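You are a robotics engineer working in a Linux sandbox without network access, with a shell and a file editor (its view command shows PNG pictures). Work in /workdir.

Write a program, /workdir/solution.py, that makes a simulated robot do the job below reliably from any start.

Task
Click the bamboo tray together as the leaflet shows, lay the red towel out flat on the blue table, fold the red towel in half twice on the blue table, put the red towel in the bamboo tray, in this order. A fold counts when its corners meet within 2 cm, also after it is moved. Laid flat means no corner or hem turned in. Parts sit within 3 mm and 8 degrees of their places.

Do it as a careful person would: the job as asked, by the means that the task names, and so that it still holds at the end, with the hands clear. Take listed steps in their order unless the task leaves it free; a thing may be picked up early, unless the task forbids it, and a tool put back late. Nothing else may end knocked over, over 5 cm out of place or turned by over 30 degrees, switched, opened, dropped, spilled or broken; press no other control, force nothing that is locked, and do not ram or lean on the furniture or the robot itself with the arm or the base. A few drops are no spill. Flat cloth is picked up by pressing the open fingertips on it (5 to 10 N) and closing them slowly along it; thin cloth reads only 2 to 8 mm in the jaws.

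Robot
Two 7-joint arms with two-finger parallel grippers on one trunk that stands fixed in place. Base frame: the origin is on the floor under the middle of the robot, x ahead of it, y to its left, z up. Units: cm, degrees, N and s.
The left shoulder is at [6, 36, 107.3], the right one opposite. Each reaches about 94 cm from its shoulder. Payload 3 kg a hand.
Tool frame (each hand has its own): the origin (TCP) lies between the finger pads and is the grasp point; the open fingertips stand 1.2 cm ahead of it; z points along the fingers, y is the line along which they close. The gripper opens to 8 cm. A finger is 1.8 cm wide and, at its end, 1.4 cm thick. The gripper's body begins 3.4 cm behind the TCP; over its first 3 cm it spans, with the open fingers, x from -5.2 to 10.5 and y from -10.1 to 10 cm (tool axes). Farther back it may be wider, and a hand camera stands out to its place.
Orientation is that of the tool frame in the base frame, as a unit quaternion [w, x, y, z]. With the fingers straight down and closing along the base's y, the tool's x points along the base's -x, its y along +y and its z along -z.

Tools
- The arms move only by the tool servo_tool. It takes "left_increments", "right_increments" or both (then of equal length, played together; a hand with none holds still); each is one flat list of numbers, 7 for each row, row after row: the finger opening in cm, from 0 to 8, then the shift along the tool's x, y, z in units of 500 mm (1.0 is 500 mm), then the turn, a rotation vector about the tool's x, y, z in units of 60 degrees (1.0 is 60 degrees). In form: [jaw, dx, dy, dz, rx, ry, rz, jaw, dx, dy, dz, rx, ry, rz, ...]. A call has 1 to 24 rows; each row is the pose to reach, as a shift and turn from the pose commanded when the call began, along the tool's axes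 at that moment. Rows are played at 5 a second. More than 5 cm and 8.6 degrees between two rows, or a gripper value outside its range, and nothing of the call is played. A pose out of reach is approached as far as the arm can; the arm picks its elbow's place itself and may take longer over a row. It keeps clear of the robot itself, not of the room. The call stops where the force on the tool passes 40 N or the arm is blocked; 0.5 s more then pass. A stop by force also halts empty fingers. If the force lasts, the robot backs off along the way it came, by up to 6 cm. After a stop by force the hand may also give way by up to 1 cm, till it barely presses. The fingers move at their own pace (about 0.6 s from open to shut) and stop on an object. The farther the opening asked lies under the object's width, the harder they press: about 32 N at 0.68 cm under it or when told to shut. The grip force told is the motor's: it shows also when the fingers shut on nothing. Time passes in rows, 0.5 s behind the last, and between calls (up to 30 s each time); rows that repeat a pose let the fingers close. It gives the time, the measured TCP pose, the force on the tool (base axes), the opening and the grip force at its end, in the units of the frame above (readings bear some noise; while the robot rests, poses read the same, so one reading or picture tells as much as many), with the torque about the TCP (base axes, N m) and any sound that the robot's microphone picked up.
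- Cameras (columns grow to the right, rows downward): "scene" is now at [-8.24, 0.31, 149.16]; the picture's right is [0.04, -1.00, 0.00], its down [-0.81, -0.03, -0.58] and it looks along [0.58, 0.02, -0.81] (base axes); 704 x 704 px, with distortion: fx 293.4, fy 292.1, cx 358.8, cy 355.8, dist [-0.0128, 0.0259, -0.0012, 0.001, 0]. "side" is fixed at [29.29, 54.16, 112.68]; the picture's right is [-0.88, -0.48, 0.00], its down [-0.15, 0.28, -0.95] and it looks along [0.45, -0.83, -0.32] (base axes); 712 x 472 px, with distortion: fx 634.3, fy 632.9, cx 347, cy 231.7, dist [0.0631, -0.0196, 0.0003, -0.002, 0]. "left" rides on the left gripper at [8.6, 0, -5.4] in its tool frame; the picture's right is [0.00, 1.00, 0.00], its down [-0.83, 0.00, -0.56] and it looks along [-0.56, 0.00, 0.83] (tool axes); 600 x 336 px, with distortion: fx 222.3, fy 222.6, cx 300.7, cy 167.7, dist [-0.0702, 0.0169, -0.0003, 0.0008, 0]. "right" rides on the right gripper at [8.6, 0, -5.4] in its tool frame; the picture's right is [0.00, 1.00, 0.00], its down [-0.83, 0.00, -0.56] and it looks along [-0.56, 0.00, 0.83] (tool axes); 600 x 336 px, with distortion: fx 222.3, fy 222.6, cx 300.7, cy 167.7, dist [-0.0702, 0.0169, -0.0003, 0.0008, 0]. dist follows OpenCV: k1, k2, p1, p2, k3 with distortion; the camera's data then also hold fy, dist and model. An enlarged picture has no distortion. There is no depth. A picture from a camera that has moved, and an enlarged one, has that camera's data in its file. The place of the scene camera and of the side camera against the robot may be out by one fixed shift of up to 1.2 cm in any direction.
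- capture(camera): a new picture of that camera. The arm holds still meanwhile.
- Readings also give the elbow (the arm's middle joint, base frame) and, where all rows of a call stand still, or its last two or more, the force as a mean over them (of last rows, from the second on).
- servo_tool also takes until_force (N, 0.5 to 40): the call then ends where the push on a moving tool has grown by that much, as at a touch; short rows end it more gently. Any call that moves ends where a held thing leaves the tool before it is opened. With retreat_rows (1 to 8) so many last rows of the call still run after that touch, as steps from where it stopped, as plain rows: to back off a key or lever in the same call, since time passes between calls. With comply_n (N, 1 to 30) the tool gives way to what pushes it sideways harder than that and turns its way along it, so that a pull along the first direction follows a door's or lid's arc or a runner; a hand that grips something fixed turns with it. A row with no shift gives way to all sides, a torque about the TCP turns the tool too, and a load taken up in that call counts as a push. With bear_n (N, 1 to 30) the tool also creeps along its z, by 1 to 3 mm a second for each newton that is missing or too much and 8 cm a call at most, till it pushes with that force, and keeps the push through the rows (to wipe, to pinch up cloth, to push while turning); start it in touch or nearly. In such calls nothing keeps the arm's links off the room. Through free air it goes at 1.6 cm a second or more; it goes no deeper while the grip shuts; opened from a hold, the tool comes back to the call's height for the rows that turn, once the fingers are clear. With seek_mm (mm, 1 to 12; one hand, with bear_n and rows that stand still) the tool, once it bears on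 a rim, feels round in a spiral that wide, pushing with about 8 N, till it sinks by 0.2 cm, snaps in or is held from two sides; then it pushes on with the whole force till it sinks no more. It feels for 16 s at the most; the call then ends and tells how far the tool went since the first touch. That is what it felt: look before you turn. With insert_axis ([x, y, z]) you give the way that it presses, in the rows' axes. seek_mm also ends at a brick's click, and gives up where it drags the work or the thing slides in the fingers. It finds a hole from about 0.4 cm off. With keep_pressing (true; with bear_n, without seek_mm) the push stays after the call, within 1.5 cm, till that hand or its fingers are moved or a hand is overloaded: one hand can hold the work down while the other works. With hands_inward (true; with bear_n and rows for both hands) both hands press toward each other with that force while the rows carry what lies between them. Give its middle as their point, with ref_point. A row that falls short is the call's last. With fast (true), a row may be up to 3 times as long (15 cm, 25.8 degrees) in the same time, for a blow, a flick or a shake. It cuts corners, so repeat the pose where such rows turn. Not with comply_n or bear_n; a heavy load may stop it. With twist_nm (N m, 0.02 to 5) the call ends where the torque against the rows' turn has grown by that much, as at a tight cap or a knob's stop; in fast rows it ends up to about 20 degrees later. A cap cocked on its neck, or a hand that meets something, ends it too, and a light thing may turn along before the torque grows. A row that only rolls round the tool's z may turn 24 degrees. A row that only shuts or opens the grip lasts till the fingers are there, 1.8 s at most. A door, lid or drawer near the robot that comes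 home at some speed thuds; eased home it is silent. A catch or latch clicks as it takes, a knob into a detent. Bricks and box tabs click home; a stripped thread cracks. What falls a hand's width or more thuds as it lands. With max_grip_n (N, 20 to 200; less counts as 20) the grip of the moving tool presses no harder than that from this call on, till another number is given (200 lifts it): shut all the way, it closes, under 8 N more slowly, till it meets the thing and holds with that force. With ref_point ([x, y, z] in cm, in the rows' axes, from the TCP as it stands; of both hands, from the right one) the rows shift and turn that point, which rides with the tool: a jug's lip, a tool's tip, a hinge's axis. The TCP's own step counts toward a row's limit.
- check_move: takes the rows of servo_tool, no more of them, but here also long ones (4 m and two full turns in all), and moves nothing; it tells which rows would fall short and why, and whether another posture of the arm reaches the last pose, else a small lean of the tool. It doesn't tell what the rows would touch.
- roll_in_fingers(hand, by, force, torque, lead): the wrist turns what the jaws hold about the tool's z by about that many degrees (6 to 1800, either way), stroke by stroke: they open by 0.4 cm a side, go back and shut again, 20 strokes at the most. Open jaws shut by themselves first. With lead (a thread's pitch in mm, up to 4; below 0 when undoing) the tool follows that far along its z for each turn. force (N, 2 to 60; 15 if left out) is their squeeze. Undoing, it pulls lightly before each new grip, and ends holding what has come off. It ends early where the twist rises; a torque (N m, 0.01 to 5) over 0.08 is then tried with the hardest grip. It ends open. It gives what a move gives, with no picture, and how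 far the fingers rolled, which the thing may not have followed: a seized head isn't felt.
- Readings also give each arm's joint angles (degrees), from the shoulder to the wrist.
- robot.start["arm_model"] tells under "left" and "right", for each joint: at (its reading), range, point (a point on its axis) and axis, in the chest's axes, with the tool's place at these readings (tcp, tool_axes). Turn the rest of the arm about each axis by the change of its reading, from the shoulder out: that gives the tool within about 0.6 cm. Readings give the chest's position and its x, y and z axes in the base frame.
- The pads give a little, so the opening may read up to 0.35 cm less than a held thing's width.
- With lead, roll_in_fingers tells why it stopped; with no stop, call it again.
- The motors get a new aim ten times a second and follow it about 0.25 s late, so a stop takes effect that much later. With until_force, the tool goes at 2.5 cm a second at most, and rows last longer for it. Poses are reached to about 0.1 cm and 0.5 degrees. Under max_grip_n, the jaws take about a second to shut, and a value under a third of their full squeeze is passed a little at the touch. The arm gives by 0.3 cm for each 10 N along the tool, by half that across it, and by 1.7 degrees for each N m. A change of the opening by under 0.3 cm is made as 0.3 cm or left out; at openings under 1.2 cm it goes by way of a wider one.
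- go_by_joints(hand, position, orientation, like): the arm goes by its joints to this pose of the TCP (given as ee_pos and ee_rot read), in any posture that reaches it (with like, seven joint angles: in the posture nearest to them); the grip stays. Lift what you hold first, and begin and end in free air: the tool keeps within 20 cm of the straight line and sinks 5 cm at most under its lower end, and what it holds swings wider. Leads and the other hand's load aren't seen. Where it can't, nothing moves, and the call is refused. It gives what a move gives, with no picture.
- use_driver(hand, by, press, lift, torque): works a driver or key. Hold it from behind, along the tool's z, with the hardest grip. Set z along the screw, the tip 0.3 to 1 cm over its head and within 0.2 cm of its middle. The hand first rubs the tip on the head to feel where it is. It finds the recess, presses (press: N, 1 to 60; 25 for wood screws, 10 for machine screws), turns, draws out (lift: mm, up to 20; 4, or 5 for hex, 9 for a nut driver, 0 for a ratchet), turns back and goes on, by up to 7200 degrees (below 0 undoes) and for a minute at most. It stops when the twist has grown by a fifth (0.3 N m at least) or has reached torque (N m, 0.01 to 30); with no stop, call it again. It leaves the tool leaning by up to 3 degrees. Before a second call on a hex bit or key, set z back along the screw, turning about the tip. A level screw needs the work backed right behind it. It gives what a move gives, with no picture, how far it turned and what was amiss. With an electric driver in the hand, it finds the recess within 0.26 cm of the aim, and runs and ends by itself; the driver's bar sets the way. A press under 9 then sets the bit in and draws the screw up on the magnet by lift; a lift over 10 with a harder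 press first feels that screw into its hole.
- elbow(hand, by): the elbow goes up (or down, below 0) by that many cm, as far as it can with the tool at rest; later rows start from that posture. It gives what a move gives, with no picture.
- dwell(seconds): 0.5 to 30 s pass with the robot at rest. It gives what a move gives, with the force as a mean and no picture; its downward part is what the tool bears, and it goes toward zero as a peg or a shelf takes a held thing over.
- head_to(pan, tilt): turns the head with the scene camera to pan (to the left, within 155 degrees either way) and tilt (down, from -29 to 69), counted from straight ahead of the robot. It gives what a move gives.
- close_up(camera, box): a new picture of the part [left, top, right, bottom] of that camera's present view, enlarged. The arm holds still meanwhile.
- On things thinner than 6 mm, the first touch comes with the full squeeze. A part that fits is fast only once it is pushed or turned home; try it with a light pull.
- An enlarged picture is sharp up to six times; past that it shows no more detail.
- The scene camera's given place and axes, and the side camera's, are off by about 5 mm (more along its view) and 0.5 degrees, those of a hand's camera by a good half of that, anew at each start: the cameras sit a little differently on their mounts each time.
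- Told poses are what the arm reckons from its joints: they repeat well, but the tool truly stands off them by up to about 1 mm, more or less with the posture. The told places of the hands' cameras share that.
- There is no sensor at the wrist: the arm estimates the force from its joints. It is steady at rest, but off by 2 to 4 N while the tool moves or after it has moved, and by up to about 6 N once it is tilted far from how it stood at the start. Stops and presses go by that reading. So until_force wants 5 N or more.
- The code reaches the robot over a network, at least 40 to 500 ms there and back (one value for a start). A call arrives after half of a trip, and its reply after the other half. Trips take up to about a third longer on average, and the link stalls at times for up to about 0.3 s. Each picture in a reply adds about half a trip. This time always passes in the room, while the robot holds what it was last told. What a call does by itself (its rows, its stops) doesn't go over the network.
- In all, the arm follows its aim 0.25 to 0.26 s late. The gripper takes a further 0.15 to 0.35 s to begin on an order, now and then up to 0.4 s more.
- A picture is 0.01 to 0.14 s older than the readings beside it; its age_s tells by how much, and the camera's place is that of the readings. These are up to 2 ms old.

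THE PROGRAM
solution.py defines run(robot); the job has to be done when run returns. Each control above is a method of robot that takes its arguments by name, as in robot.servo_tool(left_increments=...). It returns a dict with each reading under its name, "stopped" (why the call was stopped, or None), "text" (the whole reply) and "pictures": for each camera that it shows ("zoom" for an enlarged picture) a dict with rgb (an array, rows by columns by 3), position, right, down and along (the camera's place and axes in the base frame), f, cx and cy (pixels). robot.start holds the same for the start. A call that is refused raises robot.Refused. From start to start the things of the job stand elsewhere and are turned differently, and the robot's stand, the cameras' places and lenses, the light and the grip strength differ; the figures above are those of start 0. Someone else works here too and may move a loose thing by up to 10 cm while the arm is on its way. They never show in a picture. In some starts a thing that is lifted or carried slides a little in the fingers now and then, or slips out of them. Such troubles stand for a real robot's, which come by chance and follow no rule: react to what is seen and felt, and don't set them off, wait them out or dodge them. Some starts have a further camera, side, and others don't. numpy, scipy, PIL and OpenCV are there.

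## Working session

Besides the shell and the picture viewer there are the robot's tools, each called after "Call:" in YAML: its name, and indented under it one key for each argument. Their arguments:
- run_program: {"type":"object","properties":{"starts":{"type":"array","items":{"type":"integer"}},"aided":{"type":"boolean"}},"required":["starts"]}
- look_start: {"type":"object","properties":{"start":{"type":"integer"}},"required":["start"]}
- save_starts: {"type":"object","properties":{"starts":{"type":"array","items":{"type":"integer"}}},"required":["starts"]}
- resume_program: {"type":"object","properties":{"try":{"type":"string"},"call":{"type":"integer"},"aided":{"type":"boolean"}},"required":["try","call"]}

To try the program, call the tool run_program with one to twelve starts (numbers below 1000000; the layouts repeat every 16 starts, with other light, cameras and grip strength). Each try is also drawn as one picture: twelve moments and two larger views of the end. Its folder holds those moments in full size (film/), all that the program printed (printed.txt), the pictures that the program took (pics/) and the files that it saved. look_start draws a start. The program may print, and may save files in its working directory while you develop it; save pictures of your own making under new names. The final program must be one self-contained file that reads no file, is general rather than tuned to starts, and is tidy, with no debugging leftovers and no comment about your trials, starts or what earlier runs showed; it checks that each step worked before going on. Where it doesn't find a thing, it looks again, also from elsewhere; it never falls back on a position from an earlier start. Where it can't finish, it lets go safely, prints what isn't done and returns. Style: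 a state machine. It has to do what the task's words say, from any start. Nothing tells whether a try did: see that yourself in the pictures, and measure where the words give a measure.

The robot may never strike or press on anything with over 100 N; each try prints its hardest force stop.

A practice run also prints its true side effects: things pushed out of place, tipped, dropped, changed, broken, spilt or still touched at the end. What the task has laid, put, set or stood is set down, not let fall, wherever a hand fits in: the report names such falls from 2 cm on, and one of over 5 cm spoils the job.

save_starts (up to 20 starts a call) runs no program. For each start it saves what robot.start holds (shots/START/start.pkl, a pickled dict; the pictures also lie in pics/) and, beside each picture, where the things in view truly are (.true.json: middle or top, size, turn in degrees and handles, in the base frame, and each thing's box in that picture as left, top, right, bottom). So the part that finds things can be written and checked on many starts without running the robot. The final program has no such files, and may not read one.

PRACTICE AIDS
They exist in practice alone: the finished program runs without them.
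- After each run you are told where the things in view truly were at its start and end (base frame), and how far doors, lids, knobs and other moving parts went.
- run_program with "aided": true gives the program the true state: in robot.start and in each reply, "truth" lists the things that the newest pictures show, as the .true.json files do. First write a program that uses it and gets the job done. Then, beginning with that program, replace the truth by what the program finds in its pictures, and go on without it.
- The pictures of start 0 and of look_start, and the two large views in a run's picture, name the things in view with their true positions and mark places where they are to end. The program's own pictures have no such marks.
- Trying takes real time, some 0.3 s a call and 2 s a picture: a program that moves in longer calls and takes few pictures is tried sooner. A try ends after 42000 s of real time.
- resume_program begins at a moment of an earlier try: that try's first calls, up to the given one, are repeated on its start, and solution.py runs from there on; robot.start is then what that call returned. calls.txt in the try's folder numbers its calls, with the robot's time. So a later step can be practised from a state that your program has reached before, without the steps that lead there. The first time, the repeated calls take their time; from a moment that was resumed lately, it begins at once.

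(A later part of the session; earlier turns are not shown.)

View /workdir/runs/038_start359/film.png

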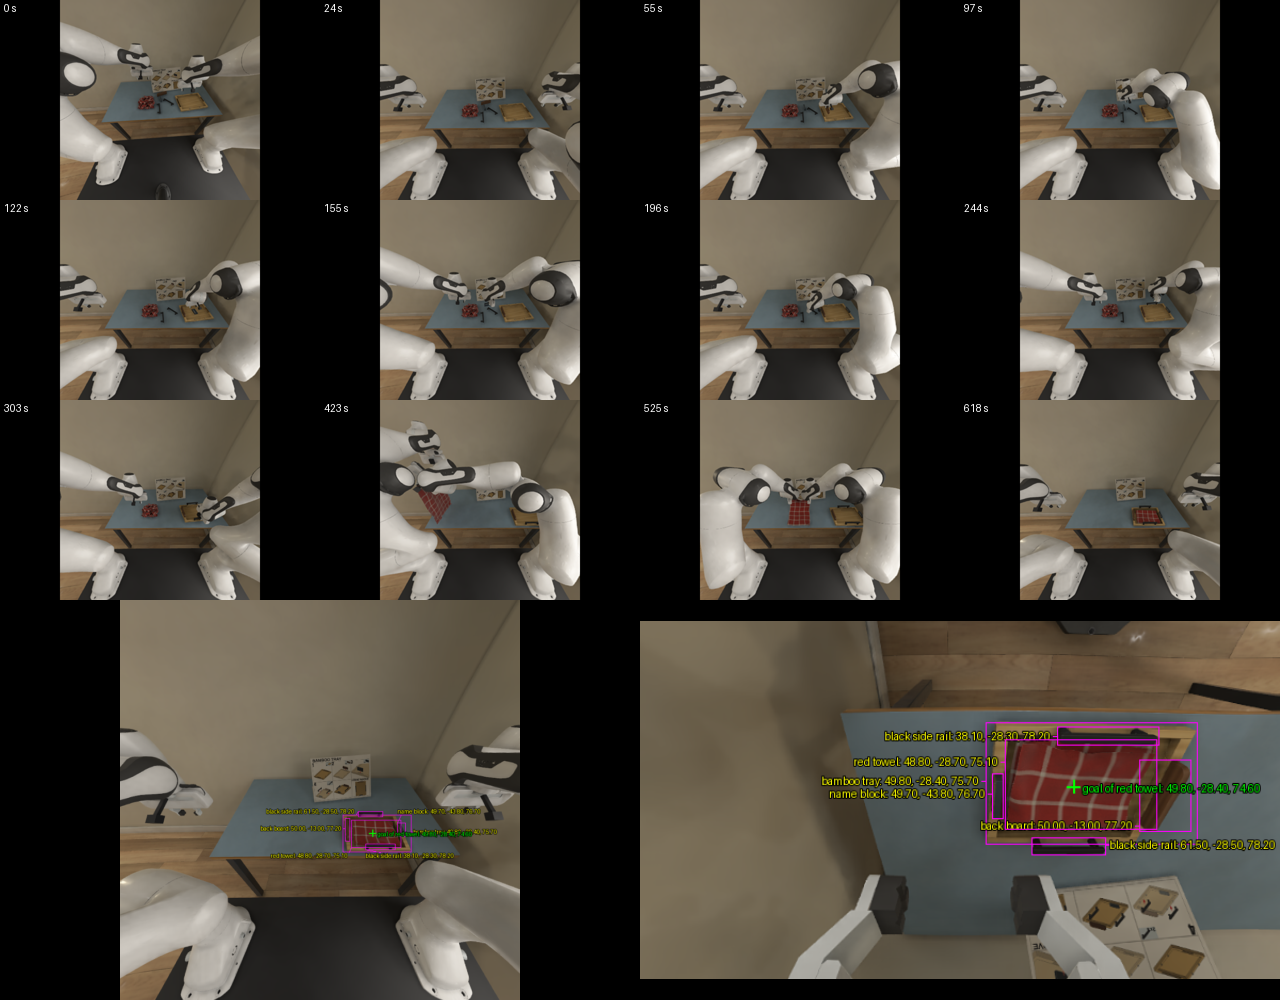

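```bash
cd /workdir; ls; wc -l src/*.py; grep -n "V\.\w" src/*.py | head -30; cat dev/build.py
```

```text
dev
pics
runs
shots
solution.py
src
src_022
src_024
src_027
src_030
src_032
src_033
src_035
src_038
start0
    99 src/a_geo.py
   108 src/b_shapes.py
   208 src/c_view.py
   147 src/d_find.py
   215 src/e_arms.py
    39 src/f_eyes.py
   141 src/g_place.py
   387 src/h_assembly.py
   634 src/i_towel.py
    61 src/z_job.py
  2039 total
src/i_towel.py:215:        V.begin(self)  #DEV
src/i_towel.py:406:        hold = self.corner_hold(1.5, 1.8) if heaped else self.corner_hold(V.along, V.across)
src/i_towel.py:409:        V.peek(self)  #DEV
src/i_towel.py:430:        V.peek(self)  #DEV
src/i_towel.py:444:        V.peek(self, "left")  #DEV
src/i_towel.py:467:        V.peek(self)  #DEV
src/i_towel.py:479:        V.peek(self, "left")  #DEV
src/i_towel.py:522:        V.peek(self, "left")  #DEV
src/i_towel.py:549:        out = hold.at(x + MARGIN + free - V.loss, z=TOP + 14, lean=-10 * X)
src/i_towel.py:568:        settled, end = self.see_tail(out), TAKEN + V.back
src/i_towel.py:571:        V.peek(self, "left")  #DEV
src/i_towel.py:590:        self.lead(high, over(V.far, 25), rest=4)
src/i_towel.py:591:        self.lead(over(V.far, 17.5), over(V.near, 3.3), step=2)
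src/i_towel.py:592:        V.peek(self, "left")  #DEV
src/i_towel.py:603:        V.finish(self)  #DEV
src/z_job.py:49:            if V.over(self): return  #DEV
"""build.py [final] [extra dev files...]"""
import sys,glob,re,ast,collections,builtins
a=sys.argv[1:]; src=''.join(open(f).read() for f in sorted(glob.glob('/workdir/src/[a-z]_*.py')))
def lint(src,final):
    tree=ast.parse(src); names=collections.Counter(); members=collections.defaultdict(list)
    for n in tree.body:
        if isinstance(n,(ast.FunctionDef,ast.ClassDef)): names[n.name]+=1
        if isinstance(n,ast.Assign):
            for t in n.targets:
                for m in ast.walk(t):
                    if isinstance(m,ast.Name): names[m.id]+=1
        if isinstance(n,ast.ClassDef) and n.name in('Workplace','Assembly','Laundry','Job'):
            for m in n.body:
                if isinstance(m,ast.FunctionDef): members[m.name].append(n.name)
                if isinstance(m,ast.Assign):
                    for t in m.targets:
                        for k in ast.walk(t):
                            if isinstance(k,ast.Name): members[k.id].append(n.name)
    for k,v in names.items():
        if v>1: print('DUPLICATE',k)
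    for k,v in members.items():
        if len(v)>1 and k!='__init__': print('DUPLICATE member',k,v)
    loads={m.id for m in ast.walk(tree) if isinstance(m,ast.Name) and isinstance(m.ctx,ast.Load)}
    attrs={m.attr for m in ast.walk(tree) if isinstance(m,ast.Attribute) and isinstance(m.ctx,ast.Load)}
    if final:
        print('unused',[k for k in names if k not in loads and k!='run'],[m.name for c in tree.body if isinstance(c,ast.ClassDef) for m in c.body if isinstance(m,ast.FunctionDef) and m.name not in attrs and m.name[0]!='_'],[k for k in members if k not in attrs and k[0]!='_'])
        bound={m.id for m in ast.walk(tree) if isinstance(m,ast.Name) and not isinstance(m.ctx,ast.Load)}|{m.arg for m in ast.walk(tree) if isinstance(m,ast.arg)}|{m.name for m in ast.walk(tree) if isinstance(m,(ast.FunctionDef,ast.ClassDef,ast.ExceptHandler))}|{(m.asname or m.name).split('.')[0] for m in ast.walk(tree) if isinstance(m,ast.alias)}
        print('unbound',sorted(loads-bound-set(dir(builtins))))
lint(src if a[:1]!=['final'] else ''.join(l for l in src.splitlines(True) if '#DEV' not in l),a[:1]==['final'])
if a[:1]==['final']: src=''.join(l for l in src.splitlines(True) if '#DEV' not in l)
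else: src+='\n'+''.join(open('/workdir/dev/'+f).read()+'\n' for f in ['devtools.py']+a)
compile(src,'solution.py','exec'); open('/workdir/solution.py','w').write(src)
```

```bash
cd /workdir; cat src/i_towel.py
```

```text
# ---------------------------------------------------------------- the towel

LENGTH, WIDTH = 49.9, 35.4      # of the towel
LOW = TOP + 0.7                 # fingertips just above flat cloth
LAYER = 0.13                    # thickness of the cloth
GIVE = 0.03                     # how far an arm gives for each newton
PINCH = 4.5                     # opening of the fingers for a pinch
MARGIN = 2.6                    # a fold leaves the towel about this far from the table's edge
OVERHANGS = (1.9, 1.9, 2.35)    # so much cloth beyond the table's edge lets a finger get under it, by folds
BESIDE = 2.3                    # how far from the ends of that cloth the hands take it
TAKEN = 2.5                     # and how much of it they then hold
HEM = 0.7                       # width of the white hem, which does not show beyond the table's edge
AHEAD = 2.5                     # where, along the table, the open towel is handled
TUGS = 7                        # how often wrinkles are pulled at before the towel is laid anew
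OUTWARD, ALONG = (0, 180), (180, 180)       # headings of the hands in a hold
ANY_WAY = [(90, 90), ALONG, OUTWARD, (0, 0)]


class Hold(collections.namedtuple("Hold", "middle way span headings lean")):
    """Both hands on the towel: the middle between their fingertips, the bearing and the distance from the
    right hand to the left, their cameras' headings counted from that bearing, and how their wrists lean."""

    def point(self, hand):
        return self.middle + SIDE[hand] * self.span / 2 * toward(self.way)

    def pose(self, hand):
        k = HANDS.index(hand)
        return tips_at(self.point(hand), self.way + self.headings[k], np.broadcast_to(self.lean, (2, 3))[k])

    def poses(self):
        return {hand: self.pose(hand) for hand in HANDS}

    def strain(self):
        return sum(strain(hand, self.pose(hand)) for hand in HANDS)

    def crowding(self):
        """Zero while each wrist, seen from above, keeps well away from the other arm."""
        total = 0
        for hand, other in (HANDS, HANDS[::-1]):
            arm = outreach(other, self.pose(other))[:2]
            wrist = (outreach(hand, self.pose(hand)) + shoulder(hand) - shoulder(other))[:2]
            total += max(0, 1 - np.linalg.norm(wrist - arm * np.clip(wrist @ arm / (arm @ arm), 0, 1)) / 30) ** 2
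        return total

    def at(self, x=None, y=None, z=None, **changes):
        middle = [old if new is None else new for old, new in zip(self.middle, (x, y, z))]
        return self._replace(middle=np.array(middle), **changes)

    def __repr__(s): return "Hold(%s way %.0f span %.1f %s lean %s)" % (s.middle, s.way, s.span, s.headings, np.broadcast_to(s.lean, (2, 3))[:, :2].ravel().round())  #DEV
    def towards(self, other, count=4):
        """Holds that lead evenly to another one."""
        return [Hold(*(np.add(a, np.subtract(b, a) * k / count) for a, b in zip(self, other)))
                for k in range(1, count + 1)]


def easiest(hold):
    """A hold on the table whose hands lean about their closing lines, no more than the arms ask for."""
    sides = np.array([toward(hold.way + heading) for heading in hold.headings])
    return min((hold.at(z=LOW + np.abs(leans).max() / 65, lean=sides * np.c_[list(leans)])
                for leans in itertools.product((0, 10, -10, 20, -20), repeat=2)),
               key=lambda option: option.strain() + 2 * option.crowding() + np.linalg.norm(option.lean) / 100)


def airborne(hold):
    """A hold in the air whose hands lean as the reach asks for; the nearer one ducks out from under the other arm."""
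    leans = np.array([reaching(hand, hold.point(hand)) for hand in HANDS])
    behind = toward(hold.way)[0]
    near = int(behind > 0)
    aside = SIDE[HANDS[near]] * (21 + 42 * ramp(hold.middle[2] - TOP, 8, 25) * ramp(-SIDE[HANDS[near]] * hold.middle[1], 0, 35))
    leans[near] += abs(behind) * (leans[1 - near] * X + aside * Y - leans[near])
    return hold.at(lean=leans)


def laying(high, end, way, length):
    """Holds that bring a hanging towel over the place of its hem, and holds that lay it down along a way from there."""
    start = airborne(end.at(*(end.middle - (length + 4) * way)[:2], TOP + length + 1.5))
    return high.towards(start, 6), start.towards(end, 5)


class Laundry(Workplace):
    """The states that lay the towel flat, fold it and put it in the tray."""

    towel = None                # its outline at the last look
    folds = 0
    depths = None               # of the folded towel's sides, measured while all of it lay on the table
    tugs = 0                    # how often it was smoothed since it was laid down
    areas = ()                  # that it has covered since smoothing last made it larger
    trailed = False             # whether its front edge trailed when it was laid down
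    draws = 0                   # how often that edge was drawn to the table's since
    spread_area = 0.0           # that it covered when it was last lifted by its corners
    in_vain = ()                # holds that were tried since the last one that worked
    tries = 0                   # how often its middle line was pinched
    laid_in = False             # whether it was let go in the tray

    @property
    def middle(self):
        """Where, along the table, both hands reach the towel best."""
        return 0.73 * self.front - 21

    def see_towel(self, height=TOP):
        self.arms.park(jaw=PINCH)
        view = self.eyes.scene((self.front - 8, self.front + 58), (self.middle - 48, self.middle + 58))
        self.towel = Outline(view, self, height)
        log("  towel", view.n, self.towel.area / LENGTH / WIDTH, self.towel.sides, self.towel.flaws, self.towel.dent)  #DEV
        log("   seen", self.towel.corners[:, :2].ravel(), "true", *true_towel(view))  #DEV
        return self.towel

    def holds_cloth(self, hand):
        return self.arms.jaw[hand] == 0 and self.arms.width(hand) >= 0.1

    def as_held(self, hold):
        """A hold with the places that the fingertips have now."""
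        left, right = (tips(self.arms.pose(hand)) for hand in HANDS)
        return hold.at(*(left + right) / 2, way=wrap(bearing(left - right), hold.way), span=np.linalg.norm(left - right))

    def lead(self, *holds, step=3.0, enough=all, **options):
        """Carry the towel through holds; cloth that gives in the fingers is no slip while enough hands hold it."""
        arms = self.arms
        for _ in range(3):
            with contextlib.suppress(Slip):
                arms.follow({hand: [hold.pose(hand) for hold in holds] for hand in HANDS}, step, **options)
                break
            log("  gave", [arms.width(h) for h in HANDS])  #DEV
            now = self.as_held(holds[0]).middle
            holds = holds[np.argmin([np.linalg.norm(hold.middle - now) for hold in holds]):]
            if not enough(map(self.holds_cloth, HANDS)):
                break
        if arms.jaw["left"] == 0 and not enough(map(self.holds_cloth, HANDS)):
            raise Trouble("the towel has slipped out of the fingers")
        if "until_force" not in options and any(np.any(apart(arms.pose(hand), holds[-1].pose(hand)) > [2.5, 8])
                                                for hand in HANDS):
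            raise Trouble("the hands do not get through with the towel")

    def bear_on(self, plan, force):
        """Set the fingertips down on the cloth and play rows (opening, pose) on it, with the arms sprung by a force."""
        arms, under = self.arms, LAYER * (2 ** self.folds - 1)
        plan = {hand: [(opening, raised(touching(pose, opening), under)) for opening, pose in rows]
                for hand, rows in plan.items()}
        arms.follow({hand: [raised(rows[0][1], height) for height in (0.6, 0.35, 0.15, 0)] for hand, rows in plan.items()},
                    step=1.5, until_force=25)
        heights = {hand: arms.pose(hand)[2, 3] - rows[0][1][2, 3] for hand, rows in plan.items()}
        log("    down", [(round(heights[h], 2), arms.force(h)[2]) for h in plan], arms.reading["stopped"] or "")  #DEV
        if max(heights.values()) > 1.3:
            raise Trouble("the fingers do not get down to the towel")
        sprung = not arms.reading["stopped"]        # then the rows count from the aim, which lies under the fingertips
        arms.play({hand: [(opening, raised(pose, heights[hand] * (1 + sprung) - GIVE * force)) for opening, pose in rows]
                   for hand, rows in plan.items()})
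        log("    bore", [(tips(arms.pose(h)), arms.force(h)[2], arms.width(h)) for h in plan])  #DEV

    def pinch(self, hold, thicknesses=(0.18, 0.18, 0.1)):
        """Press open fingertips on the cloth and shut them; a hand that gets too little tries again farther in."""
        arms, goals, centre = self.arms, hold.poses(), self.towel.cloth.mean(0)
        if np.linalg.norm(outreach("left", goals["left"])[:2]) > 50:
            arms.reach_out("left")
        arms.travel({hand: raised(goal, 7) for hand, goal in goals.items()}, jaw=PINCH)
        for least in thicknesses:
            arms.follow({hand: [raised(goal, 2.5)] for hand, goal in goals.items()}, step=2.5, jaw=PINCH)
            with contextlib.suppress(Slip):
                self.bear_on({hand: [(opening, goal) for opening in [PINCH] * 2 + [PINCH / 2] + [0] * 4]
                              for hand, goal in goals.items()}, 12)
            with contextlib.suppress(Slip):
                arms.rise(goals, 0.9, rest=3)
            log("  pinch", [(h, tips(arms.pose(h)), arms.width(h), np.round(arms.reading[h + "_joint angles"][:3]).astype(int).tolist()) for h in goals])  #DEV
            goals = {hand: shift(*1.7 * toward(bearing(centre - tips(goal)))) @ goal
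                     for hand, goal in goals.items() if not least <= arms.width(hand) < 2}
            if not goals:
                return self.as_held(hold)
            arms.grip(goals, PINCH)
        raise Trouble("the towel does not come up in the fingers")

    def unpinch(self):
        """Open the fingers on the cloth, so that they draw its ridge flat."""
        self.bear_on({hand: [(opening, self.arms.pose(hand)) for opening in (0, 1.6, 3.2, 4.8, 4.8, 4.8)] for hand in HANDS}, 6)
        self.arms.rise(HANDS, 12)

    def slide(self, paths):
        """Press the fingertips on the cloth and slide it along paths with them."""
        self.arms.travel({hand: raised(path[0], 4) for hand, path in paths.items()}, jaw=1.3)
        self.bear_on({hand: [(1.3, pose) for pose in path[:1] * 2 + path + path[-1:]] for hand, path in paths.items()}, 8)
        self.arms.rise(paths, 8)

    def tug(self, hold, goal):
        """Slide the cloth with both hands from one hold to another."""
        steps = int(np.clip(max(apart(hold.pose(hand), goal.pose(hand)) @ [0.7, 0.15] for hand in HANDS) + 3, 4, 19))
        self.slide({hand: [step.pose(hand) for step in [hold, *hold.towards(goal, steps)]] for hand in HANDS})

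    def draw_towel_aside(self):
        """Draw the towel to the left by its left edge, to bare what lies under it."""
        cloth = self.see_towel().cloth
        strip = cloth[(np.abs(cloth[:, 0] - np.median(cloth[:, 0])) < 3) & on_table(self.table, cloth, 1)]
        x, y = strip[:, 0].mean(), strip[:, 1].max() - 3
        far = min(12, self.table[1, 3] + TABLE_SIZE[1] / 2 - 3 - y)
        if strip[:, 1].min() > self.table[1, 3] + 20 or far < 2:
            raise Trouble(f"the {self.kind} is not in sight")
        self.slide({"left": [tips_at((x, y + way, LOW), 180) for way in np.linspace(0, far, 12)]})
        self.bared += 1
        return self.find_parts

    def bring_tray(self, y):
        """Slide the tray near the table's front, lengthwise, unless it stands there; tells whether it did."""
        self.arms.park()
        self.follow_tray()
        goal = shift(max(self.front + 14.5, 50), y, TOP) @ turn(Z, wrap(90, bearing(self.tray[:3, 0]), 180))
        there = np.all(apart(self.tray, goal) < [2, 4])
        log("  tray", spot(self.tray), bearing(self.tray[:3, 0]), "goal", spot(goal), there)  #DEV
        if not there:
            self.slide_tray(goal)
        return there

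    def clear_table(self):
        """Move the tray to the right, out of the towel's way."""
        self.bring_tray(max(self.table[1, 3] - TABLE_SIZE[1] / 2 + 18, self.middle - 56))
        V.begin(self)  #DEV
        return self.judge_towel

    def worst_corner(self):
        return self.towel.flaws[self.bare(self.towel.corners, 1.5)].max(initial=0)

    def swing(self):
        """By how much the open towel has to turn to lie lengthwise along the table."""
        edges = np.roll(self.towel.corners, -1, 0) - self.towel.corners
        return wrap(90 - bearing(edges[self.towel.first] - edges[self.towel.first + 2]), 0, 180)

    def lies_open(self):
        """Whether all four corners show, with no more than wrinkles and ridges between them."""
        towel = self.towel
        sides = np.roll(towel.sides, towel.first) / ([LENGTH, WIDTH] * 2)
        return (np.all((sides > 0.79) & (sides < 1.08)) and self.worst_corner() < 10.5
                and towel.area > 0.84 * LENGTH * WIDTH and abs(self.swing()) < 50)

    def lies_folded(self):
        """Whether the outline is that of the folds made so far."""
        size, sides = np.array([LENGTH / 2, WIDTH / self.folds]), self.towel.sides.reshape(2, 2).max(0)
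        return np.all(np.abs(sides - size) < 3.3) and 0.8 < self.towel.area / size.prod() < 1.25

    def hem_in_front(self):
        """The length of the towel's edge that its front side is, if that lies straight and with both corners; else 0."""
        towel, pleats = self.towel, 5 if self.draws else 9
        if abs(wrap(bearing(towel.corners[0] - towel.corners[1]) - 90)) > 40 or max(towel.flaws[:2]) > 12:
            return 0
        return sum(size for size in (WIDTH, LENGTH) if -pleats < towel.sides[0] - size < 2)

    def front_edge(self):
        """Both ends of the towel's front edge; once a folded one is over the table's edge, they are reckoned from the back."""
        front, back = (np.array([self.towel.square_corner(k) for k in corners]) for corners in ((0, 1), (3, 2)))
        if not self.folds:
            return np.where(front[:, :1] < self.front + 0.5, front - HEM * X, self.towel.corners[:2])
        if self.depths is None:
            self.depths = back[:, 0] - front[:, 0]
        elif front[:, 0].min() < self.front + 0.5:
            front[:, 0] = back[:, 0] - self.depths
        return front

    def judge_towel(self):
        """Go on from how the towel lies."""
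        self.see_towel()
        if self.folds and not self.lies_folded():
            self.folds = 0
        self.trailed = self.trailed and self.draws < 7 and self.hem_in_front()
        if self.folds or self.trailed:
            log("  front edge", *self.front_edge(), "depth", self.depths, "front", self.front)  #DEV
            spare = self.front - OVERHANGS[self.folds] - self.front_edge()[:, 0]
            if spare.min() < -0.7 or spare.max() > (0.7 if self.folds else 1.1):
< truncated lines 266-374 >
...                        [hold, lifted, *lifted.towards(self.aloft(hold))]))
        option = self.cheapest(options)
        if option is None:
            raise Trouble("no two corners of the towel are within reach")
        return option[1][0]

    def stretch(self, high, span):
        """Draw the hands apart in one go, up to a span, till the edge between them is taut."""
        if span < high.span + 0.3:
            return high
        self.lead(high.at(span=span), step=max(0.2, (span - high.span) / 44), until_force=5)
        log("  stretched", self.as_held(high).span, self.arms.width("left"), self.arms.width("right"), self.arms.reading["stopped"] or "")  #DEV
        return high.at(span=self.as_held(high).span - 0.3)

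    def hanging_length(self, high):
        """How far the towel hangs down from a hold in front of the scene camera."""
        view = self.eyes.scene((45, 120), (-45, 50))
        across, down = np.arange(-high.span / 2 - 5, high.span / 2 + 5, 0.5), np.arange(0, 50, 0.5)
        points = high.middle + grid([0], across, -down).reshape(len(across), len(down), 3)
        log("  hangs", view.n, *true_towel(view))  #DEV
        return down[(sample(view.colour("towel"), view.project(points)) > 0.5).sum(0) >= 6].max(initial=25)

    def spread(self):
        """Lift the towel by two corners and drag it up over the table's edge, so that a free hem comes to lie in front."""
        arms, heaped = self.arms, self.towel.area < 0.4 * LENGTH * WIDTH
        if abs(self.towel.area - self.spread_area) > 100:
            self.spread_area, self.in_vain = self.towel.area, ()
        if heaped:
            arms.travel({"left": looking_at(self.towel.cloth.mean(0), 38, 180, 22)})
            self.towel = Outline(self.eyes.hand("left"), self, TOP + 0.8)
            log("  from above", self.towel.corners[:, :2].ravel(), self.towel.flaws)  #DEV
            arms.park()
        hold = self.corner_hold(1.5, 1.8) if heaped else self.corner_hold(V.along, V.across)
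        log("  hold", hold)  #DEV
        hold = self.pinch(hold).at(z=TOP + 12)
        V.peek(self)  #DEV
        self.lead(hold, *hold.towards(self.aloft(hold)))
        high = self.stretch(self.aloft(hold), (WIDTH if hold.span < WIDTH else LENGTH) - 7)
        length = self.hanging_length(high)
        log("  length", length)  #DEV
        start = high.at(max(self.front - 5, 29), z=TOP + max(length - 12, 26))
        end = airborne(start.at(self.front + min(length + 2, 33), z=TOP + max(1.4 * length - 41, 3)))
        self.lead(airborne(high.at(start.middle[0])), airborne(start), rest=5)
        self.lead(*map(airborne, start.towards(end)), end.at(z=TOP + 3), step=2.5, enough=any)
        arms.grip(HANDS, PINCH)
        arms.rise(HANDS, 12)
        self.trailed, self.draws, self.tugs, self.areas = True, 0, 0, ()
        return self.judge_towel

    def lay_out(self):
        """Take the towel by the hem that overhangs the table, let it hang out, and lay it down at full length."""
        arms, edge, hold = self.arms, self.hem_in_front(), self.scoop()
        self.trailed, self.in_vain = False, ()
        self.lead(hold.at(58, z=TOP + 20, lean=-15 * X), self.aloft(hold, 65))
        log("  aloft", *[np.round(self.arms.reading[h + "_joint angles"]).astype(int).tolist() for h in HANDS])  #DEV
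        high = self.stretch(self.aloft(hold, 65), edge - 2 * BESIDE - 0.3)
        V.peek(self)  #DEV
        across = high.at(self.front + 19.3, z=TOP + 1.2, way=0)
        manners = [(across.at(y=y, lean=np.outer([-28, -20], X)), -Y) for y in (-9.5, -7.5)]
        manners += [(airborne(across.at(y=y)), Y) for y in (33, 29)]
        manners += [(easiest(high.at(self.front + 4.5, self.middle + 2)), -X)]
        for end, way in manners if edge == WIDTH else manners[-1:]:
            there, down = laying(high, end, way, LENGTH + WIDTH - edge - TAKEN)
            beyond = end.at(*(end.middle + 3.5 * way))
            if arms.can_follow({hand: [hold.pose(hand) for hold in [*there, *down, beyond]] for hand in HANDS}):
                break
        log("  lay", end, way)  #DEV
        self.lead(*there, rest=5)
        log("  there", *[(self.arms.reading[h + "_elbow"], np.round(self.arms.reading[h + "_joint angles"]).astype(int).tolist()) for h in HANDS])  #DEV
        self.lead(*down, step=2.5, enough=any)
        V.peek(self, "left")  #DEV
        arms.grip(HANDS, 1.1 + 1.4 * max(map(arms.width, HANDS)))
        self.lead(beyond, step=1.5)
        arms.rise(HANDS, 12, jaw=PINCH)
        return self.judge_towel

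    def crease_hold(self):
        """The hold at both ends of the flat towel's short middle line."""
        towel, first = self.towel, self.towel.first
        ends = [(towel.corners[k] + towel.corners[(k + 1) % 4]) / 2 for k in (first, first + 2)]
        right, left = sorted(ends, key=lambda end: end @ toward(20))
        middle, way = (left + right) / 2, unit(left - right)
        along = (towel.cloth - middle)[np.abs((towel.cloth - middle) @ np.cross(Z, way)) < 1] @ way
        middle += (along.min() + along.max()) / 2 * way + (LOW + 0.25 - TOP) * Z
        return Hold(middle - 0.1 * np.cross(Z, way), bearing(way), np.ptp(along) - 5, ALONG, -19 * way)

    def fold(self):
        """Lift the towel by its short middle line till both halves hang, and lay them down sideways."""
        hold = self.crease_hold()
        bow = (hold.middle - self.towel.corners.mean(0)) @ toward(hold.way)
        log("  crease", hold, "bow", bow)  #DEV
        self.tries += 1
        hold = self.pinch(hold.at(span=hold.span - 0.9 * (self.tries % 2 == 0)), [0.12])
        V.peek(self)  #DEV
        if max(map(self.arms.width, HANDS)) > 0.38 and self.tries < 5:
            self.unpinch()
            self.tugs, self.areas = 0, ()
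            return self.judge_towel
        hold = hold.at(z=TOP + 26.5, span=hold.span + 0.3)
        high = hold.at(self.front + MARGIN + WIDTH / 2 + max(bow, 0) / 2, self.middle + 22, way=0, lean=-16 * X - 14 * Y)
        touch = high.at(y=self.middle + 8, z=TOP + 18.5, lean=-18 * X - 5 * Y)
        low = high.at(y=self.middle - 10.5, z=LOW + 0.25, lean=-21 * X + 7 * Y)
        self.lead(hold)
        self.lead(*hold.towards(high))
        self.lead(high.at(y=self.middle + 16, z=TOP + 22.5), touch, *touch.towards(low), low.at(y=self.middle - 12.5))
        V.peek(self, "left")  #DEV
        self.arms.grip(HANDS, 3.0)
        self.folds, self.depths = 1, None
        self.lead(low.at(y=self.middle - 16, z=LOW + 1.75), low.at(y=self.middle - 16, z=TOP + 14), step=2)
        return self.judge_towel

    def draw_to_edge(self):
        """Slide the towel till its front edge stands out over the table's; cloth that hangs down is pulled up first."""
        left, right = self.front_edge()
        way, middle, length = bearing(left - right), (left + right) / 2, np.linalg.norm(left - right)
        inset, x, y, pleats = OVERHANGS[self.folds] + 2.7, self.front - OVERHANGS[self.folds], None, 0
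        if not self.folds:
            self.draws += 1
            y, pleats = np.clip(middle[1], AHEAD - 3, AHEAD), np.clip(self.hem_in_front() - 1 - length, 0, 6)
            spare = max(0, x - left[0], x - right[0])
            inset, x = (14, self.front + 4) if spare > 1.1 else (inset + spare, x)
        elif middle[0] < x:
            inset = self.depths.mean() - inset
        hold = easiest(Hold(middle + inset * toward(way - 90), way, min(length, WIDTH + 3) - 5, OUTWARD, 0 * X))
        self.tug(hold, hold.at(x + inset, y, way=90, span=hold.span + pleats))
        return self.judge_towel

    def scoop(self):
        """Get a finger of each hand under the cloth that overhangs the table, and shut the other down on it."""
        arms, (left, right), wide = self.arms, self.front_edge(), 6.5
        room = ramp(self.front, 30.5, 35)       # close to the robot's body the hands stand steeper and dip less
        lean = 37 + 8 * room

        def under(x, z, opening=wide):
            lower = np.array([self.front + x, (left + right)[1] / 2, TOP + z])
            return Hold(lower + turn(Y, -lean)[:3, 0] * opening / 2, 90, (left - right)[1] - 2 * BESIDE, OUTWARD, -lean * X)

        ready = under(-4, 10).at(span=LENGTH / 2 - 2 * BESIDE)
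        arms.travel(ready.at(z=ready.middle[2] + 4, lean=0 * X).poses(), jaw=wide)
        arms.follow({hand: [pose] for hand, pose in ready.poses().items()})
        for hand, like in zip(HANDS, ([25, 0, 12, 160, -120, 30, 63], [8, 20, 40, 140, -103, 45, 46])):
            arms.repose(hand, ready.pose(hand), like)
        self.lead(under(-4, 2), under(-4, -1.2 - 2.3 * room), under(-2.5, -2.3 - 1.2 * room), under(-0.6, -2.8 - 0.7 * room),
                  under(-0.45, 0.1), under(0.1, 0.6), step=1.5)
        openings = [*np.arange(wide - 0.8, 1.25, -0.8), 0, 0, 0]
        arms.play({hand: [(now, under(0.1, 0.6, before).pose(hand)) for before, now in zip([wide] + openings, openings)]
                   for hand in HANDS})
        log("  clamped", [(arms.width(h), arms.force(h)) for h in HANDS], tips(arms.pose("left")))  #DEV
        V.peek(self, "left")  #DEV
        if arms.width("left") < (0.1, 0.18, 0.4)[self.folds] or arms.width("right") < 0.1 + 0.075 * self.folds:
            arms.grip(HANDS, 2.0)
            self.lead(under(-3, 3.5, 2.0), step=1.5)
            self.withdraw(under(-3, 3.5, 2.0))
            raise Trouble("not all layers of the towel are in the fingers")
        hold = under(0, 5, 0)
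        self.lead(hold)
        return hold

    def withdraw(self, hold):
        """Raise the open hands from the table's edge and set them upright."""
        self.lead(hold.at(z=TOP + 10), hold.at(self.front + 10, z=TOP + 18, lean=0 * X), step=4)

    def see_tail(self, hold):
        """The left and the right corner of the cloth that trails on the table in front of a hold."""
        view = self.eyes.scene((self.front - 8, self.front + 30), (hold.middle[1] - 22, hold.middle[1] + 22))
        outline = Outline(view, self)
        log("  out", view.n, TAKEN, tips(self.arms.pose("left")), "tail", outline.square_corner(0), outline.square_corner(1), *true_towel(view))  #DEV
        return np.array([outline.square_corner(0), outline.square_corner(1)])

    def fold_again(self):
        """Lift the towel by its front edge, lay it down with the back edge in front, and fold the one onto the other."""
        x, free, hold = self.front, WIDTH - TAKEN + 0.4, self.scoop()
        up = hold.at(x - 4.5, z=TOP + free + 2.5, lean=0 * X)
        self.lead(up.at(x + 3, lean=-10 * X))
        self.lead(up, step=1.5, rest=3)
        out = hold.at(x + MARGIN + free - V.loss, z=TOP + 14, lean=-10 * X)
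        self.lead(up.at(z=TOP + free - 5), up.at(x + 6, z=TOP + free - 8), out, step=2.5)
        for _ in range(3):
            tail = self.see_tail(out)
            short = x + MARGIN - tail[:, 0].min()
            if short < 1.6:
                break
            out = out.at(out.middle[0] + short)
            self.lead(out, step=1.5)
        edge = tail[0] - tail[1]
        if abs(bearing(edge) - 90) > 12 or abs(short) > 4 or abs(np.linalg.norm(edge) - LENGTH / 2) > 3:
            raise Trouble("the towel does not trail straight from the hands")

        def over(along, z, lean):
            way = bearing(tail[0] - tail[1])
            point = tail[0] - (hold.span / 2 + BESIDE - 0.45) * toward(way) + along * toward(way - 90) + z * Z
            return hold.at(*point, way=way, lean=-lean * toward(way - 90))

        self.lead(over(WIDTH / 2, 14.5, 18), step=2.5)
        settled, end = self.see_tail(out), TAKEN + V.back
        tail = np.where(np.linalg.norm(settled - tail, axis=1, keepdims=True) < 1.6, settled, tail)
        self.lead(over(end + 3, 4.8, 38), over(end, 1.9, 38), step=2.5)
        V.peek(self, "left")  #DEV
        self.arms.grip(HANDS, 1.3)
        self.folds, self.depths = 2, None
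        self.lead(over(end - 4, 4.5, 38), step=1.5)
        self.withdraw(over(end - 4, 4.5, 38))
        return self.judge_towel

    def stow(self):
        """Bring the tray up, take the folded towel by its open edges and lay it in."""
        if not self.bring_tray(np.mean(self.front_edge(), 0)[1] - 32.5):
            return self.judge_towel
        hold, (x, y, _) = self.scoop(), spot(self.tray)
        splay = 7 * ramp(-y, 27, 32)        # far to the right, the wrists have to make room for each other
        high = hold.at(self.front + 4, z=TOP + 25, lean=-15 * X + np.outer([splay, -splay], Y))
        way = wrap(bearing(self.tray[:3, 0]), 90, 180)

        def over(along, z):
            return high.at(*(np.array([x, y, TOP + z]) + along * toward(way - 90)), way=way)

        self.lead(high, over(V.far, 25), rest=4)
        self.lead(over(V.far, 17.5), over(V.near, 3.3), step=2)
        V.peek(self, "left")  #DEV
        self.arms.grip(HANDS, 1.6)
        self.laid_in = True
        self.lead(over(-7.1, 3.6), over(-7.9, 14), step=1.5)
        return self.check_stowed

    def check_stowed(self):
        """See that the towel lies folded within the tray's walls."""
        towel = self.see_towel(TOP + RIM)
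        within = in_tray(self.tray, towel.cloth, -2).mean()
        log("  within", within)  #DEV
        V.finish(self)  #DEV
        if within > 0.95 and 0.75 < towel.area / (LENGTH * WIDTH / 4) < 1.45:
            return None
        self.laid_in = within > 0.1
        return self.give_up if self.laid_in else self.clear_table

    def put_towel_down(self):
        """Take an empty hand away, lower cloth that is still held onto the table, and let go of it."""
        arms = self.arms
        holding = [hand for hand in HANDS if self.holds_cloth(hand)]
        for hand in HANDS:
            if arms.reading[hand + "_elbow"][0] < -14:
                arms.repose(hand, raised(arms.pose(hand), 5), EASY_POSTURE)
        arms.follow({hand: [raised(arms.pose(hand), 0 if hand in holding else 8)] for hand in HANDS}, step=2)
        if not holding:
            return
        self.trailed = False
        arms.park([hand for hand in HANDS if hand not in holding])
        now, y = np.mean([tips(arms.pose(hand)) for hand in holding], 0), self.middle + 5 + 8 * sum(map(SIDE.get, holding))

        def upright(*points):
            """Paths that bring the middle of the hands' hold through points."""
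            return {hand: [motion(np.r_[(tips(pose) - now) * [1, 1, 0] + point, -slant(pose)]) @ shift(*-tips(pose)) @ pose
                           for point in points] for hand in holding for pose in [arms.pose(hand)]}

        high = now[2] > TOP + 16
        down = upright([self.front + 18, y, TOP + 2] if high else [*now[:2], TOP + 2])
        if high:
            arms.follow(upright([*now[:2], max(now[2], TOP + 26)], [self.front + 24, y, TOP + 42], [self.front + 18, y, TOP + 14]), step=3)
        arms.follow(down, step=1.5, until_force=12)
        arms.grip(holding, PINCH)
        arms.rise(holding, 12)
```

```bash
cd /workdir; sed -n 262,378p src/i_towel.py; cat src/z_job.py
```

```text
        if self.folds or self.trailed:
            log("  front edge", *self.front_edge(), "depth", self.depths, "front", self.front)  #DEV
            spare = self.front - OVERHANGS[self.folds] - self.front_edge()[:, 0]
            if spare.min() < -0.7 or spare.max() > (0.7 if self.folds else 1.1):
                return self.draw_to_edge
            return (self.lay_out, self.fold_again, self.stow)[self.folds]
        if not self.lies_open():
            return self.spread
        if not self.bare(self.towel.rim, 0.6).all() or self.effort(self.crease_hold()) > 2.5:
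            return self.drag
        if self.towel.area > max(self.areas, default=0) + 10:
            self.areas, self.in_vain = (), ()
        self.areas += (self.towel.area,)
        stuck = len(self.areas) > 2 or self.tugs >= TUGS
        slack = max(slack for slack, _ in self.lines())
        log("  slack", np.array([slack for slack, _ in self.lines()]), self.tugs, len(self.areas))  #DEV
        if slack < (1.4 if stuck else 0.9 if self.tugs else 0.7) and self.towel.dent < 1.8 and self.worst_corner() < 9:
            return self.fold
        return self.spread if stuck or slack > 5.5 else self.smooth

    def effort(self, hold):
        """Zero for a hold that the arms reach with ease and with room round the hands."""
        room = min(gap(hand_shape(PINCH), pose, self.obstacles()) for pose in hold.poses().values())
        cramped = max(0, 26 - hold.span) * abs(toward(hold.way)[0]) / 2 + 8 * max(0, 15.5 - hold.span)
        cramped += sum(max(0, 39 - np.linalg.norm(outreach(hand, hold.pose(hand)))) / 3 for hand in HANDS)
        return 4 * hold.strain() + 4 * max(0, 1.5 - room) + cramped + (abs(hold.way - 90) / 105) ** 6

    def holds_at(self, points, choices):
        """The ways to share two points of the cloth between the hands, each with its cost."""
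        usable = self.towel.cloth[self.bare(self.towel.cloth, 3)]
        if not len(usable):
            raise Trouble("the towel does not lie on the table")
        near = [point if self.bare(point, 1.5) else usable[np.linalg.norm(usable - point, axis=1).argmin()]
                for point in points]
        for (left, right), headings in itertools.product((near, near[::-1]), choices):
            hold = easiest(Hold((left + right) / 2, wrap(bearing(left - right), 90), np.linalg.norm(left - right),
                                headings, 0 * X))
            turned = sum(abs(wrap(hold.way + heading - 180)) for heading in headings) / 360
            failed = sum(all(apart(hold.pose(hand), old.pose(hand))[0] < 5 for hand in HANDS) for old in self.in_vain)
            yield self.effort(hold) + turned + np.linalg.norm(np.subtract(near, points)) / 2 + 15 * failed, hold

    def cheapest(self, options):
        """Of options (cost, holds in turn, ...), the cheapest whose holds the arms can reach; None if none is."""
        for option in sorted(options, key=lambda item: item[0])[:8]:
            cost, holds = option[:2]
            paths = {hand: self.arms.route(hand, raised(holds[0].pose(hand), 7), TOP + 16) + [hold.pose(hand) for hold in holds]
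                     for hand in HANDS}
            log("   option", cost, holds[0])  #DEV
            if self.arms.can_follow(paths):
                self.in_vain += (holds[0],)
                return option

    def corner_points(self, side, along, across):
        """Points just inside both corners of a side."""
        a, b = self.towel.corners[[side, (side + 1) % 4]]
        edge = unit(b - a)
        return [a + along * edge + across * np.cross(Z, edge), b - along * edge + across * np.cross(Z, edge)]

    def lines(self):
        """Lines along and across the open towel: how much is lost in wrinkles, and two points near the ends."""
        towel = self.towel
        for k, size in enumerate((LENGTH, WIDTH)):
            a, b, c, d = np.roll(towel.corners, -towel.first - k, 0)
            for share in (2.5 / (LENGTH + WIDTH - size), 0.5, 1 - 2.5 / (LENGTH + WIDTH - size)):
                start, way = a + (d - a) * share, unit(b + (c - b) * share - a - (d - a) * share)
                along = (towel.cloth - start)[np.abs((towel.cloth - start) @ np.cross(Z, way)) < 0.6] @ way
                yield size - np.ptp(along), [start + (along.min() + 1.5) * way, start + (along.max() - 1.5) * way]

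    def smooth(self):
        """Pull the wrinkles out of the line that has most of them."""
        most = max(slack for slack, _ in self.lines())
        option = self.cheapest([(cost - 2 * slack, [hold, hold.at(span=hold.span + slack + 0.8)])
                                for slack, points in self.lines() if slack > max(0.4, most / 2)
                                for cost, hold in self.holds_at(points, [OUTWARD, ALONG, (0, 0)]) if cost < 10])
        self.tugs += 1 if option else TUGS
        if option:
            self.tug(*option[1])
        return self.judge_towel

    def drag(self):
        """Draw the open towel, by a side that leads, toward where it is folded."""
        towel, options = self.towel, []
        middle, edges = towel.corners.mean(0), np.roll(towel.corners, -1, 0) - towel.corners
        wanted = [self.front + 20.5, np.clip(middle[1], self.middle - 1, self.middle + 9), TOP] - middle
        swing = self.swing()
        for side, edge in enumerate(map(unit, edges)):
            ahead = max(0, wanted @ np.cross(edge, Z))
            way = ahead * np.cross(edge, Z) + np.clip(wanted @ edge, -ahead - 2, ahead + 2) * edge
            for cost, hold in self.holds_at(self.corner_points(side, 2.5, 2.2), ANY_WAY):
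                goal = hold.at(*carry(shift(*(middle + way)) @ turn(Z, swing), hold.middle - middle), way=hold.way + swing)
                goal = easiest(goal.at(span=hold.span + 0.5))
                options.append((cost + self.effort(goal) + np.linalg.norm(wanted - way) - ahead / 5, [hold, goal]))
        option = self.cheapest(options)
        if option is None:
            return self.spread
        self.tug(*option[1])
        self.in_vain = ()
        return self.judge_towel

    def aloft(self, hold, x=52):
        """A hold in front of the robot that is high enough for the towel to hang free."""
        return airborne(hold.at(x, AHEAD, TOP + 50, way=90))

    def corner_hold(self, along, across):
        """The best hold for lifting the towel: by a short side with clean corners, and so that it gets turned over."""
        towel, options = self.towel, []
        for side in range(4):
            merit = 5 * (side % 2 != towel.first) - np.minimum(towel.flaws[[side, (side + 1) % 4]], 15).sum() / 4
            for cost, hold in self.holds_at(self.corner_points(side, along, across), [OUTWARD]):
                turns_over = (hold.middle - towel.cloth.mean(0)) @ toward(hold.way + 90) > 0
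                lifted = hold.at(z=TOP + 12)
                options.append((cost - merit - 8 * turns_over + 6 * (hold.way > 150),
                                [hold, lifted, *lifted.towards(self.aloft(hold))]))
        option = self.cheapest(options)
        if option is None:
            raise Trouble("no two corners of the towel are within reach")
        return option[1][0]


# ---------------------------------------------------------------- the job

ATTEMPTS = 12                   # how often one step is tried


class Job(Assembly, Laundry):
    """The state machine: each state is a method that gives the next state, or None at the end."""

    calibrated = False

    def carry_on(self):
        """Go on with the first step that is not done yet."""
        if not self.calibrated:
            return self.look_round
        if len(self.seated) < len(SITES):
            return self.find_parts
        return self.check_stowed if self.laid_in else self.clear_table

    def recover(self):
        """Put down what the hands hold and take them out of the way."""
        if len(self.seated) == len(SITES):
            self.put_towel_down()
        else:
            self.put_part_down()
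            if self.loose and self.loose[0][0] == self.kind and self.arms.pose("right")[2, 3] < TOP + 30:
                return self.find_again
        self.arms.park(jaw=8.0)
        return self.carry_on

    def give_up(self):
        """Say what is left to do, and leave the work in a safe state."""
        steps = [f"click in the {kind}" for k, (kind, _) in enumerate(SITES) if k not in self.seated]
        steps += ["lay the towel flat", "fold it", "fold it again", "put it in the tray"][self.folds + bool(self.folds):]
        print("Not done: " + ", ".join(steps) + ".")
        try:
            self.recover()
            self.arms.park()
        except (Trouble, self.arms.robot.Refused) as trouble:
            print(f"The hands could not be taken clear: {trouble}")

    def work(self):
        state, visits = self.carry_on, collections.Counter()
        while state:
            key = state.__name__, len(self.seated), self.folds
            visits[key] += state not in (self.carry_on, self.judge_towel, self.smooth)
            if state not in (self.carry_on, self.judge_towel): log("==", *key)  #DEV
            if V.over(self): return  #DEV
            if visits[key] > ATTEMPTS:
                return self.give_up()
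            try:
                state = state()
            except (Trouble, self.arms.robot.Refused) as trouble:
                print(f"{state.__name__}: {trouble}")
                log("TROUBLE", trouble)  #DEV
                state = self.recover


def run(robot):
    Job(robot).work()
```

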